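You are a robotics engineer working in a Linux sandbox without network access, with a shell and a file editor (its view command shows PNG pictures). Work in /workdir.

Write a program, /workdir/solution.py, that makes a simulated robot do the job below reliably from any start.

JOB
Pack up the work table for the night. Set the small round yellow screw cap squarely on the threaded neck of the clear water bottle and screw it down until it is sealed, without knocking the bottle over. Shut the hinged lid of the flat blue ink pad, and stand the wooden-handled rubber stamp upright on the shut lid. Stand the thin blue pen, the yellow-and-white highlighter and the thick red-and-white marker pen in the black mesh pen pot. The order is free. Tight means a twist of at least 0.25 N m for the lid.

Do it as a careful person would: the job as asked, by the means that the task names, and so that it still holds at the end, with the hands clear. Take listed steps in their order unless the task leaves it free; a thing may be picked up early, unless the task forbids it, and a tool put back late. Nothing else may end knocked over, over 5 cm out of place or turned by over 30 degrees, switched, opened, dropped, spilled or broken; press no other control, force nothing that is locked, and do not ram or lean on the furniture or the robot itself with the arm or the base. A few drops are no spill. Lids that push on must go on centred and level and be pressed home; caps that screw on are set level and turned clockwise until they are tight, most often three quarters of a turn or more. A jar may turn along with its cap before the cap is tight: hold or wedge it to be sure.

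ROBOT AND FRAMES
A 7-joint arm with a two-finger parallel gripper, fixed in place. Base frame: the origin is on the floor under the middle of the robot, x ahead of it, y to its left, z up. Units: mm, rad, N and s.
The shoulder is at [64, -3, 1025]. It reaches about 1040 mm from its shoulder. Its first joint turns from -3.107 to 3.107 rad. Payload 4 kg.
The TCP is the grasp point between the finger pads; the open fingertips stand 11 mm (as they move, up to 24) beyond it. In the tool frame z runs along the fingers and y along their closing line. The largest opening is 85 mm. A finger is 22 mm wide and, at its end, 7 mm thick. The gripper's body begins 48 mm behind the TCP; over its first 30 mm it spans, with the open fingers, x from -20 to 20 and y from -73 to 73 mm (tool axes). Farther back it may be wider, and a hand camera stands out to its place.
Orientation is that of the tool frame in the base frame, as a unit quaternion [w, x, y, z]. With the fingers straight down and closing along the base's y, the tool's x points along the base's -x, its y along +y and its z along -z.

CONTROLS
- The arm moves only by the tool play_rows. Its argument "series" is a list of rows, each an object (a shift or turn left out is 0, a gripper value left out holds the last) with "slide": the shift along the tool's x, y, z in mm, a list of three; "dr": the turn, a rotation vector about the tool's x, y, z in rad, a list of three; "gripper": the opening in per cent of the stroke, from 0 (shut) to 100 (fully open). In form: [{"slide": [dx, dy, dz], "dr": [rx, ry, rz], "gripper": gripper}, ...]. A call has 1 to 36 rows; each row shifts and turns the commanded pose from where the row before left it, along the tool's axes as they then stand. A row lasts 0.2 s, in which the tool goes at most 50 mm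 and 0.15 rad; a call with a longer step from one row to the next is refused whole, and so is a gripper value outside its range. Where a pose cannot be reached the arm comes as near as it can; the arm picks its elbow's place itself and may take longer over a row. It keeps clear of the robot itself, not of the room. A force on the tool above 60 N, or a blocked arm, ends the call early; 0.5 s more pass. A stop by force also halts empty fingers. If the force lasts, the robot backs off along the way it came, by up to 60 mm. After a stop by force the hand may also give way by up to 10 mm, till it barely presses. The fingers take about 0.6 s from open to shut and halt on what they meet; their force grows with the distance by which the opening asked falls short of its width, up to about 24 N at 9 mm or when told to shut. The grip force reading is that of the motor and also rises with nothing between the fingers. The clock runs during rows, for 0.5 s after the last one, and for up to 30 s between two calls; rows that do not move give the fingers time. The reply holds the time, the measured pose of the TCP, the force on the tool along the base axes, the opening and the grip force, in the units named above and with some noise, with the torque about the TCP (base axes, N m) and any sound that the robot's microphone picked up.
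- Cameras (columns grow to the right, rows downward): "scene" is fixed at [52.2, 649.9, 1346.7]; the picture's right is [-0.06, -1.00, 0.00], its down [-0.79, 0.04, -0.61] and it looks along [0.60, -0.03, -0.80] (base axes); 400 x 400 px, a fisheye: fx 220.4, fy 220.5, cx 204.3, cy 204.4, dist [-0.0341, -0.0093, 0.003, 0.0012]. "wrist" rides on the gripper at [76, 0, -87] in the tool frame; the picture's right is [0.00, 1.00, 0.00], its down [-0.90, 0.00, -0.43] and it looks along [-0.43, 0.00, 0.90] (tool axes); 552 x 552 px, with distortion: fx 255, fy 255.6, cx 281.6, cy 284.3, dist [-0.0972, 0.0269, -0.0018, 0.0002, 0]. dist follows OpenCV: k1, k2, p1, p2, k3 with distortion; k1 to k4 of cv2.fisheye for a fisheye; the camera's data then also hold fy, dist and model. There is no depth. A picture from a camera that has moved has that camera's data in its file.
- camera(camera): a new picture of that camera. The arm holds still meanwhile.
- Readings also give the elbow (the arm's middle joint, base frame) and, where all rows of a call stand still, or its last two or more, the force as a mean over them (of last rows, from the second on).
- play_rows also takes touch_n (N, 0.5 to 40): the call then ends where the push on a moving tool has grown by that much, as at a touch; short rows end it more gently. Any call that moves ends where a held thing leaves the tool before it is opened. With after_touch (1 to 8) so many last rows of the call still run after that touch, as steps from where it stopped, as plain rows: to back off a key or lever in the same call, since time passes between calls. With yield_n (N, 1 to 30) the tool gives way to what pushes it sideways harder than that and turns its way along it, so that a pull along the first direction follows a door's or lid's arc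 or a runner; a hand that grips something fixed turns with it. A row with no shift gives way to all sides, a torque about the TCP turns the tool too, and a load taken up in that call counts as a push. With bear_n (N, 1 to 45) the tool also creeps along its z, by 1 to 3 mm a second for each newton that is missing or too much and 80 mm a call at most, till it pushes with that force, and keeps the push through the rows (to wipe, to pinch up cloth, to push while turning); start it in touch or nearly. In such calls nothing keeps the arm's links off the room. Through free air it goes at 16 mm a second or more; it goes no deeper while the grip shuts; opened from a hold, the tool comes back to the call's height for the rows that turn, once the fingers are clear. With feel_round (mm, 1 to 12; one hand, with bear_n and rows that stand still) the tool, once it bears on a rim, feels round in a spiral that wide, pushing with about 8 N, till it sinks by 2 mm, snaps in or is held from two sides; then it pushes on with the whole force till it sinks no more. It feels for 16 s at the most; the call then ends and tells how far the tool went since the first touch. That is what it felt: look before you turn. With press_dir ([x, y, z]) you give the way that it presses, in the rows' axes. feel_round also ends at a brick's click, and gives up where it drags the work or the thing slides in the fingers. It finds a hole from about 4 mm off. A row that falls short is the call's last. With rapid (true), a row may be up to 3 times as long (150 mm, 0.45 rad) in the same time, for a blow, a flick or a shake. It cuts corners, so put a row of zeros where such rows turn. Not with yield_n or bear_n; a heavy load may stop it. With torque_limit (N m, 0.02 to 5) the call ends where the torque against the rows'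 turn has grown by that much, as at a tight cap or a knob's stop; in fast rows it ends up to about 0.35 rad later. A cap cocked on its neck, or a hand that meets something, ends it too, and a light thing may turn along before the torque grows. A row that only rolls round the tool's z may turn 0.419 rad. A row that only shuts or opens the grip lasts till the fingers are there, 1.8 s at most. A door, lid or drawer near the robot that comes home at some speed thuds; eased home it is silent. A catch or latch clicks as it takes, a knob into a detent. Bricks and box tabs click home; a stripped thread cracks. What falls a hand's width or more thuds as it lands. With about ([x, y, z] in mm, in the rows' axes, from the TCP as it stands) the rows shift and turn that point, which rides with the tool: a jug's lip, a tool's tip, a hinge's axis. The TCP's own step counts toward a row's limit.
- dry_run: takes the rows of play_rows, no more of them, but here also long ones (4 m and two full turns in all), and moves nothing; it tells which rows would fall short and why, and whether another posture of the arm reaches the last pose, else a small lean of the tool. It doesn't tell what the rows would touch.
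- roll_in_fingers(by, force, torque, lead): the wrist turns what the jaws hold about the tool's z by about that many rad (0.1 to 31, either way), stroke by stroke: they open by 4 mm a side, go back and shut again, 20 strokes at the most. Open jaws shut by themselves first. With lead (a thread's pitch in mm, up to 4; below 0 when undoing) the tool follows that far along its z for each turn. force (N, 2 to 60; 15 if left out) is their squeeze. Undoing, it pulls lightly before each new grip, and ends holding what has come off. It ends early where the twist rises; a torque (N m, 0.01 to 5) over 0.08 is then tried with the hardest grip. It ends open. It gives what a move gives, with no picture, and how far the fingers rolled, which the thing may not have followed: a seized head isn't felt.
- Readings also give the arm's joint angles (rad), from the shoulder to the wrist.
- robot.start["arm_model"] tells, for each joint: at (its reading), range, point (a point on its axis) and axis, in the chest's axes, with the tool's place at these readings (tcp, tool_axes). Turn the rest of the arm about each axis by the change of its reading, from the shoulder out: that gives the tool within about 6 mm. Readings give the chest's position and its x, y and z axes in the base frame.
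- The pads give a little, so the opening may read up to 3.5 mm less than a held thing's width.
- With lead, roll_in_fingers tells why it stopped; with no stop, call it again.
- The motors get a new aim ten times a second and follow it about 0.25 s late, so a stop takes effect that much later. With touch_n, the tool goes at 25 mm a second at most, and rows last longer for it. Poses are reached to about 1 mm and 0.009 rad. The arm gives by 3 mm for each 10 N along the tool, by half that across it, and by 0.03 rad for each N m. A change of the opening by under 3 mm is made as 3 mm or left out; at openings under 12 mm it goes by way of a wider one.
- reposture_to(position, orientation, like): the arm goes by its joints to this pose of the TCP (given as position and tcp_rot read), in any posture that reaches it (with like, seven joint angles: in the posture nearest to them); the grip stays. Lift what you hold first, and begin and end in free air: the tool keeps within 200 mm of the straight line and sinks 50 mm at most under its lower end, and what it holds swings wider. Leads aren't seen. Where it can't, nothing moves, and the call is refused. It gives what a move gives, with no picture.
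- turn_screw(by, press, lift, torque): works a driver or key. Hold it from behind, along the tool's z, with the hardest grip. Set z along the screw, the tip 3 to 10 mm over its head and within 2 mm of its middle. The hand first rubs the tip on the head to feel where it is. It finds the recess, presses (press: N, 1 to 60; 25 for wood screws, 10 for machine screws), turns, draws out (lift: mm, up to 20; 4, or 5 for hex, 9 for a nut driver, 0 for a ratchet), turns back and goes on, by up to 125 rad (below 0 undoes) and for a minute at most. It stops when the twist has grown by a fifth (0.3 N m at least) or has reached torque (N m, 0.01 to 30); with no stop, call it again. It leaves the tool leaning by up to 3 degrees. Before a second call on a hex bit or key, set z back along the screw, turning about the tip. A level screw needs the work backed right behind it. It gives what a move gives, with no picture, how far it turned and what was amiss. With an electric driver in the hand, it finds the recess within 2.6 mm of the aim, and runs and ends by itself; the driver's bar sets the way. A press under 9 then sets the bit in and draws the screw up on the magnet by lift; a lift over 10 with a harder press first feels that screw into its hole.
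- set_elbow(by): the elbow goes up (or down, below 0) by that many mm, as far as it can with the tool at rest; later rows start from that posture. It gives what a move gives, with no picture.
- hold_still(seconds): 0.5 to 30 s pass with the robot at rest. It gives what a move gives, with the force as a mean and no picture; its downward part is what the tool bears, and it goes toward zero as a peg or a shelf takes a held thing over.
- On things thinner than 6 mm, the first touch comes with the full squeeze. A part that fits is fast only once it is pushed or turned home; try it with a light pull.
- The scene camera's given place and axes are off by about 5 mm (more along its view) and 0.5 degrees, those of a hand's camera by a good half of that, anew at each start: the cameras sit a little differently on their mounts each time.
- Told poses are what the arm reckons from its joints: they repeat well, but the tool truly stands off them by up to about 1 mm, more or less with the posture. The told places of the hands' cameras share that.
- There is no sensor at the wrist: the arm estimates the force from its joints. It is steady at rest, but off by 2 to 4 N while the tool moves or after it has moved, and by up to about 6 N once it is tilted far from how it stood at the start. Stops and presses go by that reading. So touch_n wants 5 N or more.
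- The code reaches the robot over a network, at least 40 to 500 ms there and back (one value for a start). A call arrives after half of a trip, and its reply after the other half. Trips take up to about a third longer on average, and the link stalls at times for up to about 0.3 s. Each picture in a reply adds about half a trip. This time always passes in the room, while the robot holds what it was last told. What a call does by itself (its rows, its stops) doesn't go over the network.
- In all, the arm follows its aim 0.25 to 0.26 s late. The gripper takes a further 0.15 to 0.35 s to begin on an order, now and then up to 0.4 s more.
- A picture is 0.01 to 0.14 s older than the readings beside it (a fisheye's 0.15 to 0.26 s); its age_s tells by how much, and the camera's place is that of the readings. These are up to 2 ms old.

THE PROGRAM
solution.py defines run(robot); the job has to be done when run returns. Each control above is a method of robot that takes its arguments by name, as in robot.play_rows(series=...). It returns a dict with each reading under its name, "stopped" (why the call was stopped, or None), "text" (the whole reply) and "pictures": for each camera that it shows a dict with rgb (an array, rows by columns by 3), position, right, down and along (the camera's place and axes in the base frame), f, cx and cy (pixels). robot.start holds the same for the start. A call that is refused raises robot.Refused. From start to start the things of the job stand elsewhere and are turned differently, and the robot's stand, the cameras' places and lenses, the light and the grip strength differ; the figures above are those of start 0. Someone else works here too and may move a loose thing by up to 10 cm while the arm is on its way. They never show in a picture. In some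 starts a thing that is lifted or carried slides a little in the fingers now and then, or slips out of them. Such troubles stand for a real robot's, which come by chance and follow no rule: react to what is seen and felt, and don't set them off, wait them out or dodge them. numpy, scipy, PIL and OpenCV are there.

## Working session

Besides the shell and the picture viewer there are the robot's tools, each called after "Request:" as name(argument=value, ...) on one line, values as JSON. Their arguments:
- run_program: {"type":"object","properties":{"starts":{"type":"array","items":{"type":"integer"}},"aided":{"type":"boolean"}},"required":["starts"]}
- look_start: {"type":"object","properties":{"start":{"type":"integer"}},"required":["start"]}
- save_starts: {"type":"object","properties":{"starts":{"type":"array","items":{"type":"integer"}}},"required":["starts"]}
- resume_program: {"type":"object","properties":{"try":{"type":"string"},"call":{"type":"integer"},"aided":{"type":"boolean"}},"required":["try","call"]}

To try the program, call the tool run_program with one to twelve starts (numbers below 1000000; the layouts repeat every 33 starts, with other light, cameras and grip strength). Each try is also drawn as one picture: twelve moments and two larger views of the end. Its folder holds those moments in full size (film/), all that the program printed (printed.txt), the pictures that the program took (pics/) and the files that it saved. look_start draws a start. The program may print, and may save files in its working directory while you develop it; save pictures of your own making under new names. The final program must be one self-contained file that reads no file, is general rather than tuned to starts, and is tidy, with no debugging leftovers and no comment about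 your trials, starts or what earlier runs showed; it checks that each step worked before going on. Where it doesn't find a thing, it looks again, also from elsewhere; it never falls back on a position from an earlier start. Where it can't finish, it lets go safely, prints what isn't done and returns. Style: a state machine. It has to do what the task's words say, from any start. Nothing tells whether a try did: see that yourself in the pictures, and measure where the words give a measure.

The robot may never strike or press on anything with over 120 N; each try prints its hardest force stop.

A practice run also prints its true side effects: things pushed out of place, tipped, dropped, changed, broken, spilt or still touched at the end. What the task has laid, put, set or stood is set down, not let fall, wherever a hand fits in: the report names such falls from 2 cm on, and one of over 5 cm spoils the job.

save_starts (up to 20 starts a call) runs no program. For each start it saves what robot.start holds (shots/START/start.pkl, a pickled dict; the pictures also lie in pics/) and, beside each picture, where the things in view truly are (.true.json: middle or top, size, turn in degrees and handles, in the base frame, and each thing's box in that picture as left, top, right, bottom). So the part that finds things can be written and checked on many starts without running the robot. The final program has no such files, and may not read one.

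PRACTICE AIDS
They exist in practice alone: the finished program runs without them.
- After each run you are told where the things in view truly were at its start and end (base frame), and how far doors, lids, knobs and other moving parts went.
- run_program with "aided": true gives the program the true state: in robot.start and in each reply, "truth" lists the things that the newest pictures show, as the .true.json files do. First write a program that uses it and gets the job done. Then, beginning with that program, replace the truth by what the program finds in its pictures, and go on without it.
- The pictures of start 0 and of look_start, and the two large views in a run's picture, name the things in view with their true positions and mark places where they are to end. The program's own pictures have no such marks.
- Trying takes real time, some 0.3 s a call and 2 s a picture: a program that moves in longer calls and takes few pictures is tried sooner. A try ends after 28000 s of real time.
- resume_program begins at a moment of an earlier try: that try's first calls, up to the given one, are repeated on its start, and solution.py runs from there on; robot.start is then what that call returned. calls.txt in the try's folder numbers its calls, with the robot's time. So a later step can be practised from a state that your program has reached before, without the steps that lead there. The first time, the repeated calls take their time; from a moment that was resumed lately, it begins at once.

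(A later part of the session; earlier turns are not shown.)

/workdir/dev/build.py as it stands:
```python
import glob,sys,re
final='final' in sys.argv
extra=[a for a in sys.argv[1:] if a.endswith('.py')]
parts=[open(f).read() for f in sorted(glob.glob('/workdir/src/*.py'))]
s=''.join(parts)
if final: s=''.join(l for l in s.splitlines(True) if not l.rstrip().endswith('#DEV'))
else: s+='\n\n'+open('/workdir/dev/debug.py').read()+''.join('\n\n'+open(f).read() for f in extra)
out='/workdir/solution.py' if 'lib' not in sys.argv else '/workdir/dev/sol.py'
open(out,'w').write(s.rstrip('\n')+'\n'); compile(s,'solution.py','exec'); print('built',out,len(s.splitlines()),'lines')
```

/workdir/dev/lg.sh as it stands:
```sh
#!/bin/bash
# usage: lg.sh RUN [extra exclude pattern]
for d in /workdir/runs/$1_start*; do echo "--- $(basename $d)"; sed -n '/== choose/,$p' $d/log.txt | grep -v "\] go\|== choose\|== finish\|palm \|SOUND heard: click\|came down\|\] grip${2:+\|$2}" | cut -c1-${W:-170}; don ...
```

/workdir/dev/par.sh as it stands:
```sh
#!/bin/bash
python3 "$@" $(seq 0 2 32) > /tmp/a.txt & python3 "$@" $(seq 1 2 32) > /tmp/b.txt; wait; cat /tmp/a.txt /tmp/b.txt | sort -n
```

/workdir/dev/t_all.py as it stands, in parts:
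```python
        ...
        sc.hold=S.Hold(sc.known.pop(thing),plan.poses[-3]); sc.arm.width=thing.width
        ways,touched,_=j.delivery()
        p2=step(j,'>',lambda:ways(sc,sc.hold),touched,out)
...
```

```bash
cd /workdir && mkdir -p bak && cp -r src bak/src_043 && cat dev/x.py && python3 dev/build.py dev/x.py && python3 dev/build.py lib && sed -i 's/ways,touched,_=j.delivery()/ways,touched,_=j.deliveries(sc.hold.form)[0]/' dev/t_all.py && time dev/par.sh dev/t_all.py
```

```text
DEV["rel"]=1
built /workdir/solution.py 2028 lines
built /workdir/dev/sol.py 2025 lines
0 lid 1/46/1 st 1/53/3 > 1/31/3 mk 2/41/3 > 1/28/1 hl 2/41/4 > 1/39/2 pen 4/41/1 > 3/48/3 cap 2/25/4 > 1/92/2 palm 2/92/1
1 lid 1/60/2 st 1/47/1 > 0/96/1 mk 1/41/3 > 0/37/1 hl 2/31/2 > 1/47/2 pen 8/6/3 > 3/27/2 cap 1/46/3 > 0/99/2 palm 1/99/1
2 lid 1/60/1 st 1/76/1 > 0/99/1 mk 1/41/2 > 1/28/3 hl 3/41/3 > 1/47/3 pen 3/28/2 > 2/53/2 cap 1/46/3 > 1/85/2 palm 1/85/1
3 lid 0/44/1 st 1/51/2 > 0/55/1 mk 2/24/3 > 1/28/3 hl 3/41/3 > 2/34/3 pen 3/41/4 > 2/28/3 cap 2/23/4 > 0/65/2 palm 1/54/1
4 lid 0/60/1 st 2/38/3 > 0/95/1 mk 2/41/3 > 1/37/1 hl 2/41/2 > 2/43/2 pen 6/26/3 > 4/24/3 cap 1/42/4 > 1/62/2 palm 1/60/1
5 lid 0/60/1 st 1/82/2 > 0/99/1 mk 2/41/2 > 1/26/3 hl 2/45/4 > 1/27/3 pen 3/41/3 > 2/44/3 cap 1/39/4 > 1/64/2 palm 1/64/1
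6 lid 0/60/1 st 2/32/2 > 0/67/2 mk 1/41/3 > 0/37/1 hl 1/41/4 > 1/43/3 pen 3/41/3 > 2/48/2 cap 3/13/2 > 0/99/2 palm 1/99/1
7 lid 2/21/1 st 1/63/1 > 1/27/1 mk 2/41/2 > 1/28/2 hl 2/19/4 > 1/39/3 pen 5/15/4 > 2/22/3 cap 1/35/4 > 1/62/2 palm 1/42/1
8 lid 0/60/1 st 2/23/2 > 0/69/2 mk 1/41/2 > 1/48/2 hl 2/41/4 > 1/48/4 pen 4/36/3 > 3/37/3 cap 2/31/3 > 1/81/2 palm 1/66/1
9 lid 1/60/2 st 3/24/2 > 0/99/1 mk 2/41/3 > 0/48/4 hl 2/41/3 > 1/48/4 pen 4/16/4 > 2/48/2 cap 1/37/3 > 1/99/2 palm 1/99/1
10 lid 1/60/2 st 0/54/3 > 0/99/1 mk 2/41/3 > 0/36/3 hl 2/37/4 > 1/43/3 pen 6/41/4 > 4/27/3 cap 2/34/4 > 1/62/2 palm 2/48/1
11 lid 1/60/2 st 0/51/2 > 0/99/2 mk 2/34/2 > 0/37/1 hl 2/41/2 > 1/43/2 pen 3/41/2 > 1/48/2 cap 8/25/2 > 0/99/2 palm 1/99/2
12 lid 1/60/2 st 1/39/2 > 0/99/1 mk 1/31/1 > 0/48/1 hl 2/26/4 > 1/48/3 pen 3/41/3 > 1/48/2 cap 7/41/4 > 3/29/2 palm 8/18/2
13 lid 0/43/1 st 0/63/1 > 0/97/1 mk 5/6/3 > 0/61/2 hl 2/29/2 > 1/48/4 pen 4/45/2 > 3/27/3 cap 1/46/2 > 0/99/2 palm 1/99/1
14 lid 0/60/1 st 0/57/1 > 0/97/1 mk 2/41/2 > 0/38/1 hl 2/41/2 > 1/46/2 pen 4/41/2 > 2/44/1 cap 1/46/2 > 0/99/2 palm 1/99/1
15 lid 0/60/1 st 2/27/1 > 0/91/1 mk 2/37/2 > 1/27/2 hl 2/41/2 > 2/35/3 pen 3/27/3 > 1/48/3 cap 1/46/3 > 0/99/2 palm 1/99/1
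16 lid 1/46/1 st 2/16/2 > 0/91/1 mk 2/41/3 > 0/48/1 hl 3/22/2 > 1/48/2 pen 4/41/2 > 3/48/2 cap 10/11/3 > 1/75/2 palm 2/56/2
17 lid 1/60/2 st 1/87/1 > 0/99/1 mk 2/41/2 > 0/37/3 hl 3/41/2 > 2/34/2 pen 4/41/3 > 2/25/3 cap 1/46/4 > 1/72/2 palm 2/67/1
18 lid 0/60/1 st 3/19/2 > 0/94/2 mk 1/41/3 > 0/36/3 hl 2/30/4 > 1/39/3 pen 4/41/4 > 3/42/3 cap 2/36/4 > 1/75/2 palm 2/63/1
19 lid 0/60/1 st 0/69/2 > 0/70/1 mk 2/30/3 > 0/43/3 hl 2/41/2 > 1/48/2 pen 4/41/2 > 3/48/2 cap 8/12/4 > 1/71/3 palm 2/22/2
20 lid 1/60/2 st 0/56/1 > 0/91/2 mk 1/41/2 > 0/38/1 hl 2/36/2 > 1/46/2 pen 4/15/2 > 2/37/2 cap 1/46/2 > 0/99/2 palm 1/99/1
21 lid 0/54/1 st 2/24/1 > 0/46/2 mk 1/41/3 > 0/48/3 hl 3/21/2 > 2/29/2 pen 3/41/2 > 2/24/3 cap 3/7/4 > 1/99/2 palm 1/99/1
22 lid 0/60/1 st 1/53/2 > 0/56/1 mk 1/41/3 > 0/37/3 hl 2/41/2 > 2/43/2 pen 4/41/4 > 3/30/3 cap 2/30/3 > 1/84/2 palm 1/84/1
23 lid 1/60/1 st 1/72/1 > 1/97/1 mk 1/41/2 > 1/41/2 hl 3/41/4 > 2/28/2 pen 3/41/3 > 3/31/2 cap 37/22/3 REGRASP[217] down 19/30/3 moved 350 cap 2/46/1 > 1/32/2 palm 2/32/1
24 lid 0/60/1 st 2/29/2 > 0/85/1 mk 2/28/2 > 1/27/3 hl 3/41/2 > 2/34/4 pen 3/41/4 > 2/19/3 cap 1/46/4 > 1/66/2 palm 1/51/1
25 lid 1/60/2 st 2/24/2 > 0/99/2 mk 1/41/2 > 1/48/3 hl 2/41/4 > 1/48/3 pen 4/41/2 > 4/35/2 cap 1/46/4 > 1/94/2 palm 1/54/1
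26 lid 0/60/1 st 0/40/1 > 0/99/1 mk 1/41/2 > 1/29/3 hl 2/44/4 > 2/23/3 pen 7/41/3 > 5/5/3 cap 2/46/4 > 1/66/2 palm 2/50/1
27 lid 0/55/1 st 1/60/3 > 0/68/3 mk 2/41/2 > 0/37/1 hl 2/21/4 > 1/43/2 pen 7/10/2 > 3/27/4 cap 2/24/3 > 0/99/2 palm 1/99/1
28 lid 0/60/2 st 0/89/2 > 0/99/1 mk 1/41/4 > 0/38/1 hl 2/41/2 > 1/47/2 pen 19/5/3 > 3/24/5 cap 2/26/3 > 0/99/2 palm 1/99/1
29 lid 1/60/2 st 2/24/2 > 0/99/3 mk 1/41/3 > 0/33/2 hl 2/41/2 > 1/48/2 pen 4/24/3 > 2/27/3 cap 35/5/3 REGRASP[88] down 19/45/3 moved 350 cap 2/46/1 > 1/76/2 palm 2/76/1
30 lid 2/19/2 st 0/48/1 > 0/85/1 mk 2/41/2 > 0/37/3 hl 3/41/2 > 2/38/2 pen 4/41/4 > 4/11/3 cap 1/46/4 > 1/69/2 palm 2/59/1
31 lid 0/60/2 st 0/55/2 > 0/99/1 mk 1/41/1 > 0/37/1 hl 1/41/4 > 1/43/3 pen 4/27/3 > 2/31/2 cap 7/42/2 > 4/29/2 palm 8/22/2
32 lid 1/60/2 st 0/67/1 > 0/99/1 mk 2/34/2 > 1/27/2 hl 3/41/2 > 1/47/3 pen 5/45/2 > 2/27/1 cap 1/46/2 > 0/99/2 palm 1/99/1
real	0m36.839s
user	1m12.319s
sys	0m0.355s
```

Request:
run_program(starts=[4,3,6,9,23,29], aided=true)

```text
start 4: the program ran to its end; ended at 731 s after 386 calls; force stops 0; side effects: none; picture: runs/043_start4/film.png
truly, at the start (base frame, mm): water bottle middle [576.0, 181.0, 886.0], turned -98.0 degrees; ink pad lid middle [359.0, 460.0, 822.0], turned to 110.0 degrees (shut 0.0, open 180.0); rubber stamp middle [693.0, 265.0, 817.0], turned -14.0 degrees; ink pad middle [355.0, 407.0, 786.0], turned -4.0 degrees; pen middle [395.0, 101.0, 785.0], turned -166.0 degrees; pen pot middle [721.0, 97.0, 829.0], turned -49.0 degrees; highlighter middle [491.0, 3.0, 788.0], turned 0.0 degrees; marker pen middle [391.0, -51.0, 789.0], turned 0.0 degrees; lid middle [460.0, 300.0, 786.0], turned -90.0 degrees
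truly, at the end (base frame, mm): water bottle middle [575.0, 183.0, 886.0], turned 93.0 degrees; ink pad lid middle [355.0, 407.0, 794.0], turned to -0.0 degrees (shut 0.0, open 180.0); rubber stamp middle [349.0, 401.0, 833.0], turned 127.0 degrees; ink pad middle [355.0, 407.0, 786.0], turned -4.0 degrees; pen middle [707.0, 96.0, 843.0], turned 66.0 degrees; pen pot middle [721.0, 97.0, 829.0], turned -49.0 degrees; highlighter middle [714.0, 78.0, 852.0], turned 82.0 degrees; marker pen middle [731.0, 111.0, 859.0], turned 83.0 degrees; highlighter cap middle [712.0, 79.0, 804.0], turned 82.0 degrees; kitchen scale middle [680.0, -70.0, 789.0], turned -90.0 degrees; marker pen cap middle [731.0, 111.0, 806.0], turned 83.0 degrees; kitchen scale tare button middle [594.0, -125.0, 799.0], slid to -0.0 (shut 0.0, open 2.0); spray bottle trigger middle [867.0, 34.0, 1005.0], turned to -0.0 degrees (shut 0.0, open 20.0); spray bottle middle [880.0, 0.0, 915.0], turned -70.0 degrees; pencil middle [865.0, 160.0, 784.0], turned -81.0 degrees; index card middle [605.0, -250.0, 780.0], turned -85.0 degrees
truly, parts that move: ink pad lid turns from 0 (shut) to 180 (open) degrees: 110 at the start, -0 to 110 on the way, -0 at the end; poetry book cover turns from 0 (shut) to 180 (open) degrees: -0 at the start, -0 to -0 on the way, -0 at the end; desk fan vanes turns from 0 (shut) to 180 (open) degrees: -0 at the start, -0 to -0 on the way, -0 at the end; spray bottle trigger turns from 0 (shut) to 20 (open) degrees: -0 at the start, -0 to -0 on the way, -0 at the end; kitchen scale tare button slides from 0 (shut) to 2 (open) mm: -0 at the start, -0 to -0 on the way, -0 at the end; middle table drawer slides from 0 (shut) to 330 (open) mm: 0 at the start, 0 to 0 on the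 way, 0 at the end; left table drawer slides from 0 (shut) to 330 (open) mm: 0 at the start, 0 to 0 on the way, 0 at the end; history book cover turns from 0 (shut) to 180 (open) degrees: -0 at the start, -0 to -0 on the way, -0 at the end
Trouble with standing the thin pen in the pot: it slipped out of the fingers.
Trouble with standing the thin pen in the pot: the arm has no free way there.
Trouble with standing the thin pen in the pot: the arm has no free way there.
Trouble with standing the thin pen in the pot: it slipped out of the fingers.
Trouble with standing the thin pen in the pot: the pen is not seen in the pot.

start 3: the program ran to its end; ended at 498 s after 273 calls; force stops 0; side effects: none; picture: runs/043_start3/film.png
truly, at the start (base frame, mm): water bottle middle [592.0, 36.0, 886.0], turned 111.0 degrees; ink pad lid middle [505.0, 182.0, 822.0], turned to 110.0 degrees (shut 0.0, open 180.0); rubber stamp middle [678.0, 232.0, 817.0], turned 46.0 degrees; ink pad middle [456.0, 203.0, 786.0], turned -113.0 degrees; pen middle [444.0, 29.0, 785.0], turned -95.0 degrees; pen pot middle [744.0, 86.0, 829.0], turned 54.0 degrees; highlighter middle [591.0, -97.0, 788.0], turned 0.0 degrees; marker pen middle [491.0, -151.0, 789.0], turned 0.0 degrees; lid middle [560.0, 200.0, 786.0], turned -90.0 degrees; marker pen cap middle [492.0, -98.0, 789.0], turned 0.0 degrees
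truly, at the end (base frame, mm): water bottle middle [589.0, 40.0, 886.0], turned -58.0 degrees; ink pad lid middle [456.0, 203.0, 794.0], turned to -0.0 degrees (shut 0.0, open 180.0); rubber stamp middle [457.0, 203.0, 833.0], turned 66.0 degrees; ink pad middle [456.0, 203.0, 786.0], turned -113.0 degrees; pen middle [739.0, 69.0, 844.0], turned 20.0 degrees; pen pot middle [740.0, 83.0, 829.0], turned 55.0 degrees; highlighter middle [724.0, 77.0, 852.0], turned -18.0 degrees; marker pen middle [744.0, 103.0, 843.0], turned 54.0 degrees; lid middle [589.0, 40.0, 990.0], turned -40.0 degrees; marker pen cap middle [744.0, 103.0, 896.0], turned 54.0 degrees; highlighter cap middle [724.0, 75.0, 804.0], turned -18.0 degrees; kitchen scale middle [780.0, -170.0, 789.0], turned -90.0 degrees; spray bottle middle [980.0, -100.0, 915.0], turned -70.0 degrees; pencil middle [965.0, 60.0, 784.0], turned -81.0 degrees; middle table drawer middle [598.0, -25.0, 657.0], slid to 0.0 (shut 0.0, open 330.0); index card middle [705.0, -350.0, 780.0], turned -85.0 degrees
truly, parts that move: ink pad lid turns from 0 (shut) to 180 (open) degrees: 110 at the start, -0 to 110 on the way, -0 at the end; poetry book cover turns from 0 (shut) to 180 (open) degrees: -0 at the start, -0 to -0 on the way, -0 at the end; left table drawer slides from 0 (shut) to 330 (open) mm: 0 at the start, 0 to 0 on the way, 0 at the end; middle table drawer slides from 0 (shut) to 330 (open) mm: 0 at the start, 0 to 0 on the way, 0 at the end; kitchen scale tare button slides from 0 (shut) to 2 (open) mm: -0 at the start, -0 to -0 on the way, -0 at the end; desk fan vanes turns from 0 (shut) to 180 (open) degrees: -0 at the start, -0 to -0 on the way, -0 at the end; spray bottle trigger turns from 0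 (shut) to 20 (open) degrees: -0 at the start, -0 to -0 on the way, -0 at the end
Trouble with standing the highlighter in the pot: it did not touch down where it should.

start 6: the program ran to its end; ended at 697 s after 381 calls; force stops 0; side effects: none; picture: runs/043_start6/film.png
truly, at the start (base frame, mm): water bottle middle [461.0, 219.0, 886.0], turned 136.0 degrees; ink pad lid middle [403.0, 391.0, 822.0], turned to 110.0 degrees (shut 0.0, open 180.0); rubber stamp middle [747.0, 250.0, 817.0], turned 160.0 degrees; ink pad middle [457.0, 394.0, 786.0], turned 93.0 degrees; pen middle [518.0, 84.0, 785.0], turned 63.0 degrees; pen pot middle [764.0, 37.0, 829.0], turned -175.0 degrees; highlighter middle [590.0, -47.0, 788.0], turned 0.0 degrees; marker pen middle [491.0, -101.0, 789.0], turned 0.0 degrees; lid middle [560.0, 250.0, 786.0], turned -90.0 degrees
truly, at the end (base frame, mm): water bottle middle [460.0, 222.0, 886.0], turned -35.0 degrees; ink pad lid middle [458.0, 394.0, 794.0], turned to -0.0 degrees (shut 0.0, open 180.0); rubber stamp middle [458.0, 394.0, 833.0], turned -42.0 degrees; ink pad middle [458.0, 394.0, 786.0], turned 93.0 degrees; pen middle [760.0, 26.0, 844.0], turned 134.0 degrees; pen pot middle [764.0, 37.0, 829.0], turned -175.0 degrees; highlighter middle [771.0, 31.0, 838.0], turned 19.0 degrees; marker pen middle [774.0, 53.0, 843.0], turned 38.0 degrees; highlighter cap middle [772.0, 33.0, 885.0], turned 19.0 degrees; marker pen cap middle [774.0, 53.0, 896.0], turned 38.0 degrees; kitchen scale middle [780.0, -120.0, 789.0], turned -90.0 degrees; kitchen scale tare button middle [694.0, -175.0, 799.0], slid to -0.0 (shut 0.0, open 2.0); spray bottle trigger middle [967.0, -16.0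, 1005.0], turned to -0.0 degrees (shut 0.0, open 20.0); spray bottle middle [980.0, -50.0, 915.0], turned -70.0 degrees; index card middle [705.0, -300.0, 780.0], turned -85.0 degrees; index card middle [805.0, -295.0, 780.0], turned -93.0 degrees
truly, parts that move: ink pad lid turns from 0 (shut) to 180 (open) degrees: 110 at the start, -0 to 110 on the way, -0 at the end; left table drawer slides from 0 (shut) to 330 (open) mm: 0 at the start, 0 to 0 on the way, 0 at the end; poetry book cover turns from 0 (shut) to 180 (open) degrees: -0 at the start, -0 to -0 on the way, -0 at the end; middle table drawer slides from 0 (shut) to 330 (open) mm: 0 at the start, 0 to 0 on the way, 0 at the end; kitchen scale tare button slides from 0 (shut) to 2 (open) mm: -0 at the start, -0 to -0 on the way, -0 at the end; spray bottle trigger turns from 0 (shut) to 20 (open) degrees: -0 at the start, -0 to -0 on the way, -0 at the end; desk fan vanes turns from 0 (shut) to 180 (open) degrees: -0 at the start, -0 to -0 on the way, -0 at the end
Trouble with standing the stamp on the pad: the ink pad is not seen in one place for long.
Trouble with standing the stamp on the pad: the ink pad is not seen in one place for long.
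Trouble with standing the highlighter in the pot: the pen pot has moved.
Trouble with standing the stamp on the pad: the ink pad is not seen in one place for long.
Trouble with standing the stamp on the pad: the ink pad is not seen in one place for long.

start 9: the program ran to its end; ended at 587 s after 308 calls; force stops 0; side effects: none; picture: runs/043_start9/film.png
truly, at the start (base frame, mm): water bottle middle [400.0, 33.0, 886.0], turned -43.0 degrees; ink pad lid middle [492.0, 519.0, 822.0], turned to 110.0 degrees (shut 0.0, open 180.0); rubber stamp middle [842.0, 92.0, 817.0], turned 125.0 degrees; ink pad middle [466.0, 566.0, 786.0], turned -151.0 degrees; pen middle [455.0, 221.0, 785.0], turned 97.0 degrees; pen pot middle [611.0, 142.0, 829.0], turned -23.0 degrees; highlighter middle [540.0, -47.0, 788.0], turned 0.0 degrees; marker pen middle [441.0, -101.0, 789.0], turned 0.0 degrees; marker pen cap middle [442.0, -49.0, 789.0], turned 0.0 degrees; highlighter cap middle [541.0, 0.0, 788.0], turned 0.0 degrees
truly, at the end (base frame, mm): water bottle middle [404.0, 33.0, 886.0], turned 148.0 degrees; ink pad lid middle [467.0, 567.0, 794.0], turned to -0.0 degrees (shut 0.0, open 180.0); rubber stamp middle [467.0, 566.0, 833.0], turned 166.0 degrees; ink pad middle [467.0, 567.0, 786.0], turned -151.0 degrees; pen middle [612.0, 144.0, 843.0], turned 88.0 degrees; pen pot middle [611.0, 138.0, 829.0], turned -21.0 degrees; highlighter middle [593.0, 138.0, 851.0], turned -16.0 degrees; marker pen middle [627.0, 128.0, 859.0], turned -16.0 degrees; lid middle [404.0, 33.0, 990.0], turned 165.0 degrees; highlighter cap middle [593.0, 138.0, 804.0], turned -16.0 degrees; marker pen cap middle [627.0, 128.0, 806.0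], turned -16.0 degrees; kitchen scale middle [730.0, -120.0, 789.0], turned -90.0 degrees; middle table drawer middle [548.0, 25.0, 657.0], slid to 0.0 (shut 0.0, open 330.0); spray bottle middle [930.0, -50.0, 915.0], turned -70.0 degrees; index card middle [655.0, -300.0, 780.0], turned -85.0 degrees; pencil middle [915.0, 110.0, 784.0], turned -81.0 degrees
truly, parts that move: ink pad lid turns from 0 (shut) to 180 (open) degrees: 110 at the start, -0 to 110 on the way, -0 at the end; poetry book cover turns from 0 (shut) to 180 (open) degrees: -0 at the start, -0 to -0 on the way, -0 at the end; spray bottle trigger turns from 0 (shut) to 20 (open) degrees: -0 at the start, -0 to -0 on the way, -0 at the end; desk fan vanes turns from 0 (shut) to 180 (open) degrees: -0 at the start, -0 to -0 on the way, -0 at the end; middle table drawer slides from 0 (shut) to 330 (open) mm: 0 at the start, 0 to 0 on the way, 0 at the end; desk fan speed dial turns from 0 (shut) to 120 (open) degrees: 0 at the start, 0 to 0 on the way, 0 at the end; left table drawer slides from 0 (shut) to 330 (open) mm: 0 at the start, 0 to 0 on the way, 0 at the end; right table drawer slides from 0 (shut) to 330 (open) mm: 0 at the start, 0 to 0 on the way, 0 at the end
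Trouble with standing the thin pen in the pot: it slipped out of the fingers.
Trouble with standing the thin pen in the pot: the thin pen has moved.
Trouble with standing the thin pen in the pot: it did not touch down where it should.

start 23: the program ran to its end; ended at 590 s after 336 calls; force stops 0; side effects: none; picture: runs/043_start23/film.png
truly, at the start (base frame, mm): water bottle middle [624.0, 65.0, 886.0], turned 55.0 degrees; ink pad lid middle [449.0, 513.0, 822.0], turned to 110.0 degrees (shut 0.0, open 180.0); rubber stamp middle [523.0, 339.0, 817.0], turned -24.0 degrees; ink pad middle [459.0, 566.0, 786.0], turned 169.0 degrees; pen middle [436.0, 165.0, 785.0], turned -71.0 degrees; pen pot middle [585.0, 203.0, 829.0], turned 83.0 degrees; highlighter middle [540.0, -47.0, 788.0], turned 0.0 degrees; marker pen middle [441.0, -101.0, 789.0], turned 0.0 degrees
truly, at the end (base frame, mm): water bottle middle [621.0, 64.0, 886.0], turned -114.0 degrees; ink pad lid middle [460.0, 567.0, 794.0], turned to -0.0 degrees (shut 0.0, open 180.0); rubber stamp middle [459.0, 567.0, 833.0], turned 136.0 degrees; ink pad middle [460.0, 567.0, 786.0], turned 169.0 degrees; pen middle [583.0, 212.0, 843.0], turned -143.0 degrees; pen pot middle [585.0, 203.0, 829.0], turned 83.0 degrees; highlighter middle [603.0, 196.0, 850.0], turned -34.0 degrees; marker pen middle [592.0, 183.0, 844.0], turned -83.0 degrees; marker pen cap middle [589.0, 180.0, 896.0], turned -83.0 degrees; lid middle [621.0, 64.0, 990.0], turned -95.0 degrees; highlighter cap middle [598.0, 212.0, 806.0], turned -34.0 degrees; kitchen scale tare button middle [644.0, -175.0, 799.0], slid to -0.0 (shut 0.0, open 2.0); kitchen scale middle [730.0, -120.0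, 789.0], turned -90.0 degrees; poetry book cover middle [730.0, 466.0, 811.0], turned to -0.0 degrees (shut 0.0, open 180.0); book middle [730.0, 462.0, 795.0], turned -90.0 degrees; spray bottle trigger middle [917.0, -16.0, 1005.0], turned to -0.0 degrees (shut 0.0, open 20.0)
truly, parts that move: ink pad lid turns from 0 (shut) to 180 (open) degrees: 110 at the start, -0 to 110 on the way, -0 at the end; poetry book cover turns from 0 (shut) to 180 (open) degrees: -0 at the start, -0 to -0 on the way, -0 at the end; spray bottle trigger turns from 0 (shut) to 20 (open) degrees: -0 at the start, -0 to -0 on the way, -0 at the end; left table drawer slides from 0 (shut) to 330 (open) mm: 0 at the start, 0 to 0 on the way, 0 at the end; kitchen scale tare button slides from 0 (shut) to 2 (open) mm: -0 at the start, -0 to -0 on the way, -0 at the end; middle table drawer slides from 0 (shut) to 330 (open) mm: 0 at the start, 0 to 0 on the way, 0 at the end
Trouble with sealing the bottle: it slipped out of the fingers.

start 29: the program ran to its end; ended at 663 s after 421 calls; force stops 0; side effects: none; picture: runs/043_start29/film.png
truly, at the start (base frame, mm): water bottle middle [581.0, 252.0, 886.0], turned -10.0 degrees; ink pad lid middle [457.0, 532.0, 822.0], turned to 110.0 degrees (shut 0.0, open 180.0); rubber stamp middle [766.0, 174.0, 817.0], turned 140.0 degrees; ink pad middle [405.0, 545.0, 786.0], turned -104.0 degrees; pen middle [435.0, 107.0, 785.0], turned -123.0 degrees; pen pot middle [545.0, 36.0, 829.0], turned 156.0 degrees; highlighter middle [540.0, -97.0, 788.0], turned 0.0 degrees; marker pen middle [441.0, -151.0, 789.0], turned 0.0 degrees; marker pen cap middle [442.0, -99.0, 789.0], turned 0.0 degrees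; highlighter cap middle [541.0, -50.0, 788.0], turned 0.0 degrees
truly, at the end (base frame, mm): water bottle middle [580.0, 252.0, 886.0], turned 179.0 degrees; ink pad lid middle [406.0, 546.0, 794.0], turned to -0.0 degrees (shut 0.0, open 180.0); rubber stamp middle [407.0, 546.0, 833.0], turned -21.0 degrees; pen middle [621.0, 23.0, 843.0], turned 32.0 degrees; pen pot middle [620.0, 36.0, 829.0], turned 156.0 degrees; highlighter middle [605.0, 29.0, 852.0], turned -18.0 degrees; marker pen middle [629.0, 52.0, 843.0], turned 37.0 degrees; marker pen cap middle [629.0, 52.0, 896.0], turned 37.0 degrees; highlighter cap middle [606.0, 27.0, 805.0], turned -18.0 degrees; kitchen scale tare button middle [644.0, -225.0, 799.0], slid to -0.0 (shut 0.0, open 2.0); lid middle [580.0, 252.0, 990.0], turned -159.0 degrees; kitchen scale middle [730.0, -170.0, 789.0], turned -90.0 degrees; index card middle [655.0, -350.0, 780.0], turned -85.0 degrees; spray bottle trigger middle [917.0, -66.0, 1005.0], turned to -0.0 degrees (shut 0.0, open 20.0); spray bottle middle [930.0, -100.0, 915.0], turned -70.0 degrees; index card middle [755.0, -345.0, 780.0], turned -93.0 degrees
truly, parts that move: ink pad lid turns from 0 (shut) to 180 (open) degrees: 110 at the start, -0 to 110 on the way, -0 at the end; poetry book cover turns from 0 (shut) to 180 (open) degrees: -0 at the start, -0 to -0 on the way, -0 at the end; spray bottle trigger turns from 0 (shut) to 20 (open) degrees: -0 at the start, -0 to -0 on the way, -0 at the end; left table drawer slides from 0 (shut) to 330 (open) mm: 0 at the start, 0 to 0 on the way, 0 at the end; desk fan vanes turns from 0 (shut) to 180 (open) degrees: -0 at the start, -0 to -0 on the way, -0 at the end; desk fan speed dial turns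 from 0 (shut) to 120 (open) degrees: 0 at the start, 0 to 0 on the way, 0 at the end; kitchen scale tare button slides from 0 (shut) to 2 (open) mm: -0 at the start, -0 to -0 on the way, -0 at the end
Trouble with standing the stamp on the pad: the ink pad is not where it was seen.
Trouble with standing the stamp on the pad: the ink pad is not where it was seen.
Trouble with standing the stamp on the pad: the ink pad is not where it was seen.
```

```bash
cd /workdir && W=190 dev/lg.sh 043 "== pick\|cap set\|== review\|stroke\|pinpoint" | awk '/start4/{f=1} /start6|start9|start23|start29|start3$/{f=0} f' | head -150
```

```text
--- 043_start4
[32] == shut_lid ink pad
[55] find PAD 0.92/0.00 [355.,407.6] 356   err 0.0,0.6 v7 
[60] confirm ink pad 0.91 0.82 1.59 0.00 v8
[71] lid pressed [-3.8,-3.2,16.9] 14.37 True
[75] find SHUT_PAD 0.91/0.00 [355.7,407.3] 356   err 0.7,0.3 v9 
[83] find STAMP 0.94/0.00 [692.9,265.2]    err -0.1,0.2,1.1 tilt 0 v10 
[85] confirm stamp 1.00 0.89 0.05 0.00 v11
[92] held STAMP 0.94 bias [2.08,-2.14,0.15] change [0.,0.,0.] px 4.5 true [0.06,0.39,0.13] v12
[95] == set_stamp stamp
[106] held STAMP 0.93 bias [2.08,-2.14,0.15] change [2.38,-4.63,-0.12] px 4.2 true [0.31,-1.36,-1.66] v13
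[106] find SHUT_PAD 0.53/0.00 [356.1,407.2] -3   err 1.1,0.2 v13 LOW
[110] held STAMP 0.88 bias [2.08,-2.14,0.15] change [0.53,-2.96,-0.11] px 1.0 true [-0.19,-0.82,-0.7] v14
[110] find SHUT_PAD 0.89/0.00 [355.3,407.3] 356   err 0.3,0.3 v14 
[113] held STAMP 0.90 bias [2.08,-2.14,0.15] change [0.73,-2.16,-0.12] px 1.5 true [-0.33,-1.41,-1.1] v15
[113] find SHUT_PAD 0.60/0.00 [355.8,406.7] -3   err 0.8,-0.3 v15 LOW
[116] held STAMP 0.83 bias [2.08,-2.14,0.15] change [0.34,-4.22,0.] px 5.7 true [0.01,-2.55,-1.31] v16
[116] find SHUT_PAD 0.90/0.00 [355.2,407.3] 356   err 0.2,0.3 v16 
[120] held STAMP 0.85 bias [2.08,-2.14,0.15] change [1.84,-4.64,0.] px 2.0 true [0.02,-3.43,-1.74] v17
[120] find SHUT_PAD 0.59/0.00 [355.9,406.6] -3   err 0.9,-0.4 v17 LOW
[123] held STAMP 0.82 bias [2.08,-2.14,0.15] change [1.54,-4.68,0.01] px 0.8 true [-0.06,-2.5,-1.47] v18
[123] find SHUT_PAD 0.90/0.00 [355.2,407.9] 356   err 0.2,0.9 v18 
[126] held STAMP 0.86 bias [2.08,-2.14,0.15] change [2.18,-5.61,0.04] px 1.1 true [-0.14,-3.46,-1.79] v19
[126] find SHUT_PAD 0.60/0.00 [355.4,407.1] 357   err 0.4,0.1 v19 
[129] held STAMP 0.86 bias [2.08,-2.14,0.15] change [3.39,-5.03,0.06] px 2.6 true [0.94,-3.97,-1.3] v20
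[129] confirm ink pad 0.31 0.72 0.43 0.02 v20
[134] lowered True [0.16,-0.02,-1.] [-0.2,0.4,0.]
[143] find STAMPED_PAD 0.56/0.00 [355.9,407.6] 357   err 0.9,0.6 v22 
[143] find STAMP 0.91/0.00 [348.5,401.5]  z15.5 p0.00  err -0.5,0.5,0.6 tilt 0 v22 
[151] find MARKER 0.90/0.00 [391.1,-42.8] 269   err -0.0,0.7,1.1 tilt 90 v23 
[153] confirm marker pen 1.00 0.89 0.45 0.00 v24
[161] held MARKER 0.85 bias [-1.06,2.49,-0.01] change [0.,0.,0.] px 1.7 true [-0.88,-0.06,0.16] v25
[165] == stand_pen marker pen
[178] held MARKER 0.72 bias [-1.06,2.49,-0.01] change [-1.31,1.94,-0.03] px 1.5 true [1.42,-0.18,-1.32] v26
[178] find POT 0.77/0.00 [722.9,98.1]    err 1.9,1.1 v26 
[181] held MARKER 0.58 bias [-1.06,2.49,-0.01] change [-1.76,3.43,-0.03] px 0.9 true [2.56,-0.43,-3.89] v27
[181] spot [9.,15.6,0.] [0.46,0.79,-0.41] 0
[192] lowered True [0.25,0.21,-3.97] [-2.2,0.4,1.8]
[192] held MARKER 0.40 bias [-1.06,2.49,-0.01] change [-2.67,4.07,-0.06] px 0.8 true [2.19,-0.,-3.75] v28
[192] confirm pen pot 0.86 0.55 3.57 0.00 v28
[214] find POT 0.70/0.00 [721.7,97.4]    err 0.7,0.4 v30 
[214] in pot {'marker pen': 846, 'highlighter': 0, 'thin pen': 0} 18
[220] find HIGHLIGHTER 0.90/0.00 [490.6,10.5] 269   err 0.5,0.7,1.0 tilt 90 v31 
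[222] confirm highlighter 1.00 0.91 0.44 0.00 v32
[230] held HIGHLIGHTER 0.87 bias [-0.54,1.72,-0.02] change [0.,0.,0.] px 1.0 true [-1.19,-0.47,0.78] v33
[233] == stand_pen highlighter
[248] held HIGHLIGHTER 0.83 bias [-0.54,1.72,-0.02] change [-0.32,1.63,-0.01] px 0.9 true [1.39,-0.19,-0.89] v34
[248] find POT 0.72/0.00 [722.6,97.5]    err 1.6,0.5 v34 
[251] held HIGHLIGHTER 0.60 bias [-0.54,1.72,-0.02] change [-1.14,2.46,-0.01] px 1.0 true [2.46,-0.1,-2.31] v35
[251] spot [-9.3,-16.,0.] [0.45,0.78,-0.43] 18
[262] lowered True [-0.23,0.1,-4.1] [-1.4,0.1,0.5]
[262] held HIGHLIGHTER 0.36 bias [-0.54,1.72,-0.02] change [-2.24,4.63,-0.03] px 1.3 true [2.47,0.6,-2.5] v36
[262] confirm pen pot 0.71 0.59 7.36 0.00 v36
[282] find POT 0.60/0.00 [721.8,97.2]    err 0.8,0.2 v38 
[282] in pot {'marker pen': 639, 'highlighter': 1096, 'thin pen': 0} 38
[292] find THIN_PEN 0.85/0.00 [397.4,100.3] 14   err 2.4,-0.7,0.7 tilt 0 v39 
[294] confirm thin pen 1.00 0.84 0.60 0.01 v40
[301] held THIN_PEN 0.73 bias [0.27,0.29,-0.01] change [0.,0.,0.] px 1.0 true [2.76,1.28,-1.54] v41
[305] STOPPED stopped in row 3: the held thing left the tool; the commanded pose is now the measured one
[305] TROUBLE it slipped out of the fingers
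[305] == recover thin pen
[306] == search thin pen
[313] find THIN_PEN 0.72/0.22 [443.,108.8] 11   err 2.0,-0.2,-0.3 tilt 54 v43 
[321] inspect ('THIN_PEN', 0.77, 1453, 0.0, 0.0) ('THIN_PEN', 0.77, 1452, 0.0, 0.0) ('THIN_PEN', 0.77, 1450, 0.0, 0.0) ('THIN_PEN', 0.77, 1216, -1.0, 0.0)
[321] find THIN_PEN 0.77/0.00 [443.3,108.7] 12   err 2.3,-0.3,-0.3 tilt 54 v45 
[327] find THIN_PEN 0.73/0.00 [442.8,108.4] 12   err 1.8,-0.6,-0.3 tilt 54 v46 
[330] confirm thin pen 1.00 0.75 0.41 0.00 v47
[338] held THIN_PEN 0.68 bias [-2.4,-3.43,-0.03] change [0.,0.,0.] px 7.8 true [1.64,0.52,-0.38] v48
[341] == stand_pen thin pen
[348] refused [-0.48,0.71,-0.74,1.37,-0.61,1.62,2.68] [-0.65,1.21,-0.7,1.45,-1.39,1.58,2.45] [633.5,109.6,1133.8] it found no way there; nothing moved
[352] refused [-0.69,0.35,-0.96,1.36,-0.8,1.75,2.42] [-0.65,1.4,-0.7,1.38,-1.27,1.58,2.54] [633.5,109.6,1043.8] it found no way there; nothing moved
[352] refused [-0.69,0.35,-0.96,1.36,-0.8,1.75,2.42] [-0.54,0.99,-0.83,0.93,-1.07,1.72,2.2] [597.5,146.,1282.8] it found no way there; nothing moved
[357] refused [-0.75,0.83,-0.78,1.02,-0.95,1.7,2.22] [-0.39,1.62,-0.7,0.49,-1.34,1.69,1.99] [781.2,83.6,1043.8] it found no way there; nothing moved
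[357] refused [-0.75,0.83,-0.78,1.02,-0.95,1.7,2.22] [-0.68,1.36,-0.7,1.62,-1.55,1.43,2.93] [663.7,103.3,1043.8] it found no way there; nothing moved
[360] refused [-0.65,0.39,-0.68,1.43,-1.18,1.61,2.1] [-0.68,1.14,-0.7,1.69,-1.68,1.44,2.83] [663.7,103.3,1133.8] it found no way there; nothing moved
[364] refused [-0.72,0.33,-0.74,0.56,-1.37,1.89,1.2] [-0.48,0.94,-0.34,0.53,-1.72,1.9,1.58] [629.9,40.,1423.3] it found no way there; nothing moved
[367] refused [-0.35,-0.,-0.7,1.24,-1.18,1.89,1.45] [-0.27,0.78,-0.32,0.87,-1.6,1.89,1.7] [570.7,200.6,1391.] it found no way there; nothing moved
[367] refused [-0.35,-0.,-0.7,1.24,-1.18,1.89,1.45] [-0.47,0.74,-0.7,1.11,-1.33,1.67,1.94] [548.8,214.1,1365.8] it found no way there; nothing moved
[370] refused [-0.5,0.23,-0.8,1.12,-1.18,1.85,1.93] [-0.56,0.86,-0.77,1.05,-1.32,1.64,2.18] [598.5,152.4,1356.9] it found no way there; nothing moved
[370] refused [-0.5,0.23,-0.8,1.12,-1.18,1.85,1.93] [-0.41,0.8,-0.4,1.05,-1.64,1.84,2.14] [602.2,143.4,1368.4] it found no way there; nothing moved
[373] refused [-0.42,0.18,-0.59,1.56,-1.14,1.89,2.27] [-0.37,0.78,-0.3,1.28,-1.62,1.86,2.31] [589.,165.1,1301.7] it found no way there; nothing moved
[373] TROUBLE the arm has no free way there
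[373] == recover thin pen
[375] == stand_pen thin pen
[375] refused [-0.42,0.19,-0.59,1.56,-1.14,1.89,2.27] [-0.65,1.4,-0.7,1.38,-1.27,1.58,2.54] [633.5,109.6,1043.8] it found no way there; nothing moved
[377] refused [-0.42,0.36,-0.68,1.48,-1.3,1.89,2.38] [-0.65,1.4,-0.7,1.38,-1.27,1.58,2.54] [633.5,109.6,1043.8] it found no way there; nothing moved
[377] refused [-0.42,0.36,-0.68,1.48,-1.3,1.89,2.38] [-0.39,1.62,-0.7,0.49,-1.34,1.69,1.99] [781.2,83.6,1043.8] it found no way there; nothing moved
[380] refused [-0.18,0.1,-0.73,1.44,-1.25,1.89,2.12] [-0.28,0.86,-0.72,0.96,-1.29,1.79,2.06] [520.2,263.8,1353.8] it found no way there; nothing moved
[380] refused [-0.18,0.1,-0.73,1.44,-1.25,1.89,2.12] [-0.22,0.83,-0.37,0.97,-1.64,1.89,2.04] [566.2,231.,1369.4] it found no way there; nothing moved
[382] refused [-0.32,0.37,-0.92,1.32,-1.48,1.89,1.87] [-0.29,0.96,-0.46,0.92,-1.76,1.89,1.92] [615.9,168.3,1374.3] it found no way there; nothing moved
[382] refused [-0.32,0.37,-0.92,1.32,-1.48,1.89,1.87] [-0.68,1.36,-0.7,1.62,-1.55,1.43,2.93] [663.7,103.3,1043.8] it found no way there; nothing moved
[384] refused [-0.57,0.3,-0.94,1.33,-1.54,1.87,1.81] [-0.68,0.94,-0.7,1.69,-1.79,1.43,2.68] [663.7,103.3,1223.8] it found no way there; nothing moved
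[384] refused [-0.57,0.3,-0.94,1.33,-1.54,1.87,1.81] [-0.58,0.89,-0.82,1.15,-1.51,1.66,2.12] [594.4,134.5,1389.8] it found no way there; nothing moved
[390] refused [-0.73,0.01,-0.93,1.61,-1.39,1.59,2.24] [-0.69,0.75,-0.85,1.29,-1.43,1.52,2.34] [578.1,147.9,1386.] it found no way there; nothing moved
[390] refused [-0.73,0.01,-0.93,1.61,-1.39,1.59,2.24] [-0.53,0.69,-0.46,1.3,-1.74,1.71,2.3] [605.4,123.9,1392.7] it found no way there; nothing moved
[394] refused [-0.47,0.18,-0.96,0.88,-1.16,1.54,1.6] [-0.35,0.25,-0.25,1.14,-1.88,1.89,2.02] [376.5,214.3,1581.3] it found no way there; nothing moved
[394] TROUBLE the arm has no free way there
[394] == recover thin pen
[396] == put_down thin pen
[408] lowered True [0.41,-0.1,-1.19] [0.1,0.7,-0.1]
[422] find CAP 1.00/0.00 [460.,300.3]    err 0.0,0.3,1.1 tilt 0 v49 
[425] confirm cap 1.00 1.00 0.04 0.00 v50
[445] held CAP 0.95 bias [-0.87,0.42,0.02] change [0.,0.,0.] px 0.9 true [0.45,-0.2,0.17] v51
[448] == set_cap cap
[460] held CAP 0.94 bias [-0.87,0.42,0.02] change [-0.76,0.46,0.03] px 0.7 true [-0.13,-0.24,-0.62] v52
[460] find BOTTLE 0.49/0.00 [575.5,181.4]    err -0.5,0.4 v52 
[463] held CAP 0.94 bias [-0.87,0.42,0.02] change [-0.49,0.38,0.04] px 0.4 true [-0.02,-0.16,-0.62] v53
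[469] held CAP 0.93 bias [-0.87,0.42,0.02] change [-0.87,0.08,0.01] px 1.0 true [-0.2,0.19,-0.13] v54
[474] held CAP 0.89 bias [-0.87,0.42,0.02] change [-0.32,0.22,0.04] px 1.1 true [0.05,-0.33,-0.63] v55
[476] held CAP 0.88 bias [-0.87,0.42,0.02] change [-1.83,1.12,0.06] px 1.4 true [0.12,-0.2,-0.93] v56
[481] lowered True [-0.01,-0.08,-0.5] [-1.4,-0.7,0.3]
[481] slide -0.50 [-1.83,1.12,0.06] [-0.66,-0.5]
[490] == screw_cap cap
[507] == tighten_cap cap
[511] find CAPPED_BOTTLE 0.92/0.00 [575.4,182.1]    err -0.6,1.1 v57 
[560] find CAPPED_BOTTLE 0.98/0.00 [576.8,181.2]    err 0.8,-0.8 v61 
[560] twist 0.40 6 [576.2,181.8,997.7] rel 96 bottle [576.0, 182.0] yaw -155 tilt 0 cap [576.0, 182.0, 990.0] tilt 0 []
[592] find CAPPED_BOTTLE 0.97/0.00 [575.9,182.4]    err 0.9,-0.6 v62 
[592] twist 0.38 12 [575.4,183.,997.7] rel 96 bottle [575.0, 183.0] yaw 93 tilt 0 cap [575.0, 183.0, 990.0] tilt 0 []
[602] find THIN_PEN 0.70/0.24 [395.2,86.7] -100   err -0.8,-1.3,-0.3 tilt 54 v63 
[604] find THIN_PEN 0.72/0.00 [394.7,86.2] -100   err -1.3,-1.8,-0.3 tilt 54 v64 
[606] confirm thin pen 1.00 0.78 0.66 0.00 v65
[615] held THIN_PEN 0.83 bias [-1.37,5.37,-0.06] change [0.,0.,0.] px 2.3 true [2.1,0.88,0.31] v66
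[618] STOPPED stopped in row 3: the held thing left the tool; the commanded pose is now the measured one
[618] TROUBLE it slipped out of the fingers
[618] == recover thin pen
[620] == search thin pen
[626] find THIN_PEN 0.65/0.19 [389.1,65.1] 262   err -0.9,-1.9,-0.6 tilt 72 v68 
[634] inspect ('THIN_PEN', 0.76, 1329, 0.0, 0.0) ('THIN_PEN', 0.76, 1325, 0.0, 0.0) ('THIN_PEN', 0.76, 1315, 0.0, 0.0) ('THIN_PEN', 0.76, 1314, 0.0, 0.0)
[634] find THIN_PEN 0.76/0.00 [389.2,65.2] 261   err -0.8,-1.8,-0.6 tilt 72 v70 
[641] find THIN_PEN 0.73/0.00 [389.6,65.] 262   err -0.4,-2.0,-0.6 tilt 72 v71 
[643] confirm thin pen 1.00 0.77 0.26 0.01 v72
[650] held THIN_PEN 0.85 bias [-1.49,4.35,-0.06] change [0.,0.,0.] px 2.1 true [1.98,0.71,0.47] v73
[654] == stand_pen thin pen
[668] held THIN_PEN 0.77 bias [-1.49,4.35,-0.06] change [-0.72,1.56,-0.] px 1.0 true [4.1,-0.21,-0.96] v74
[668] find POT 0.60/0.00 [722.6,98.5]    err 1.6,1.5 v74 
[671] held THIN_PEN 0.73 bias [-1.49,4.35,-0.06] change [-1.63,3.07,-0.02] px 1.2 true [5.38,0.27,-2.66] v75
[671] spot [-11.,19.1,0.] [0.16,0.9,-0.41] 38
[680] lowered True [1.,-0.2,14.5] [-2.1,1.2,1.]
[680] held THIN_PEN 0.19 bias [-1.49,4.35,-0.06] change [-6.6,10.2,0.1] px 7.0 true [5.39,0.85,-3.5] v76
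[680] confirm pen pot 0.88 0.45 2.10 0.00 v76
[699] find POT 0.71/0.56 [695.6,152.4]    err -25.4,55.4 v78 
[699] in pot {'marker pen': 0, 'highlighter': 0, 'thin pen': 0} 0
[699] TROUBLE the pen is not seen in the pot
[699] == recover thin pen
[699] == search thin pen
[706] find POT 0.53/0.00 [721.3,97.]    err 0.3,-0.0 v80 
[706] in pot {'marker pen': 889, 'highlighter': 999, 'thin pen': 754} 70
[714] find CAPPED_BOTTLE 0.94/0.00 [575.7,182.6]    err 0.7,-0.4 v82 
[721] find STAMPED_PAD 0.55/0.00 [356.,407.4] 356   err 1.0,0.4 v84 
```

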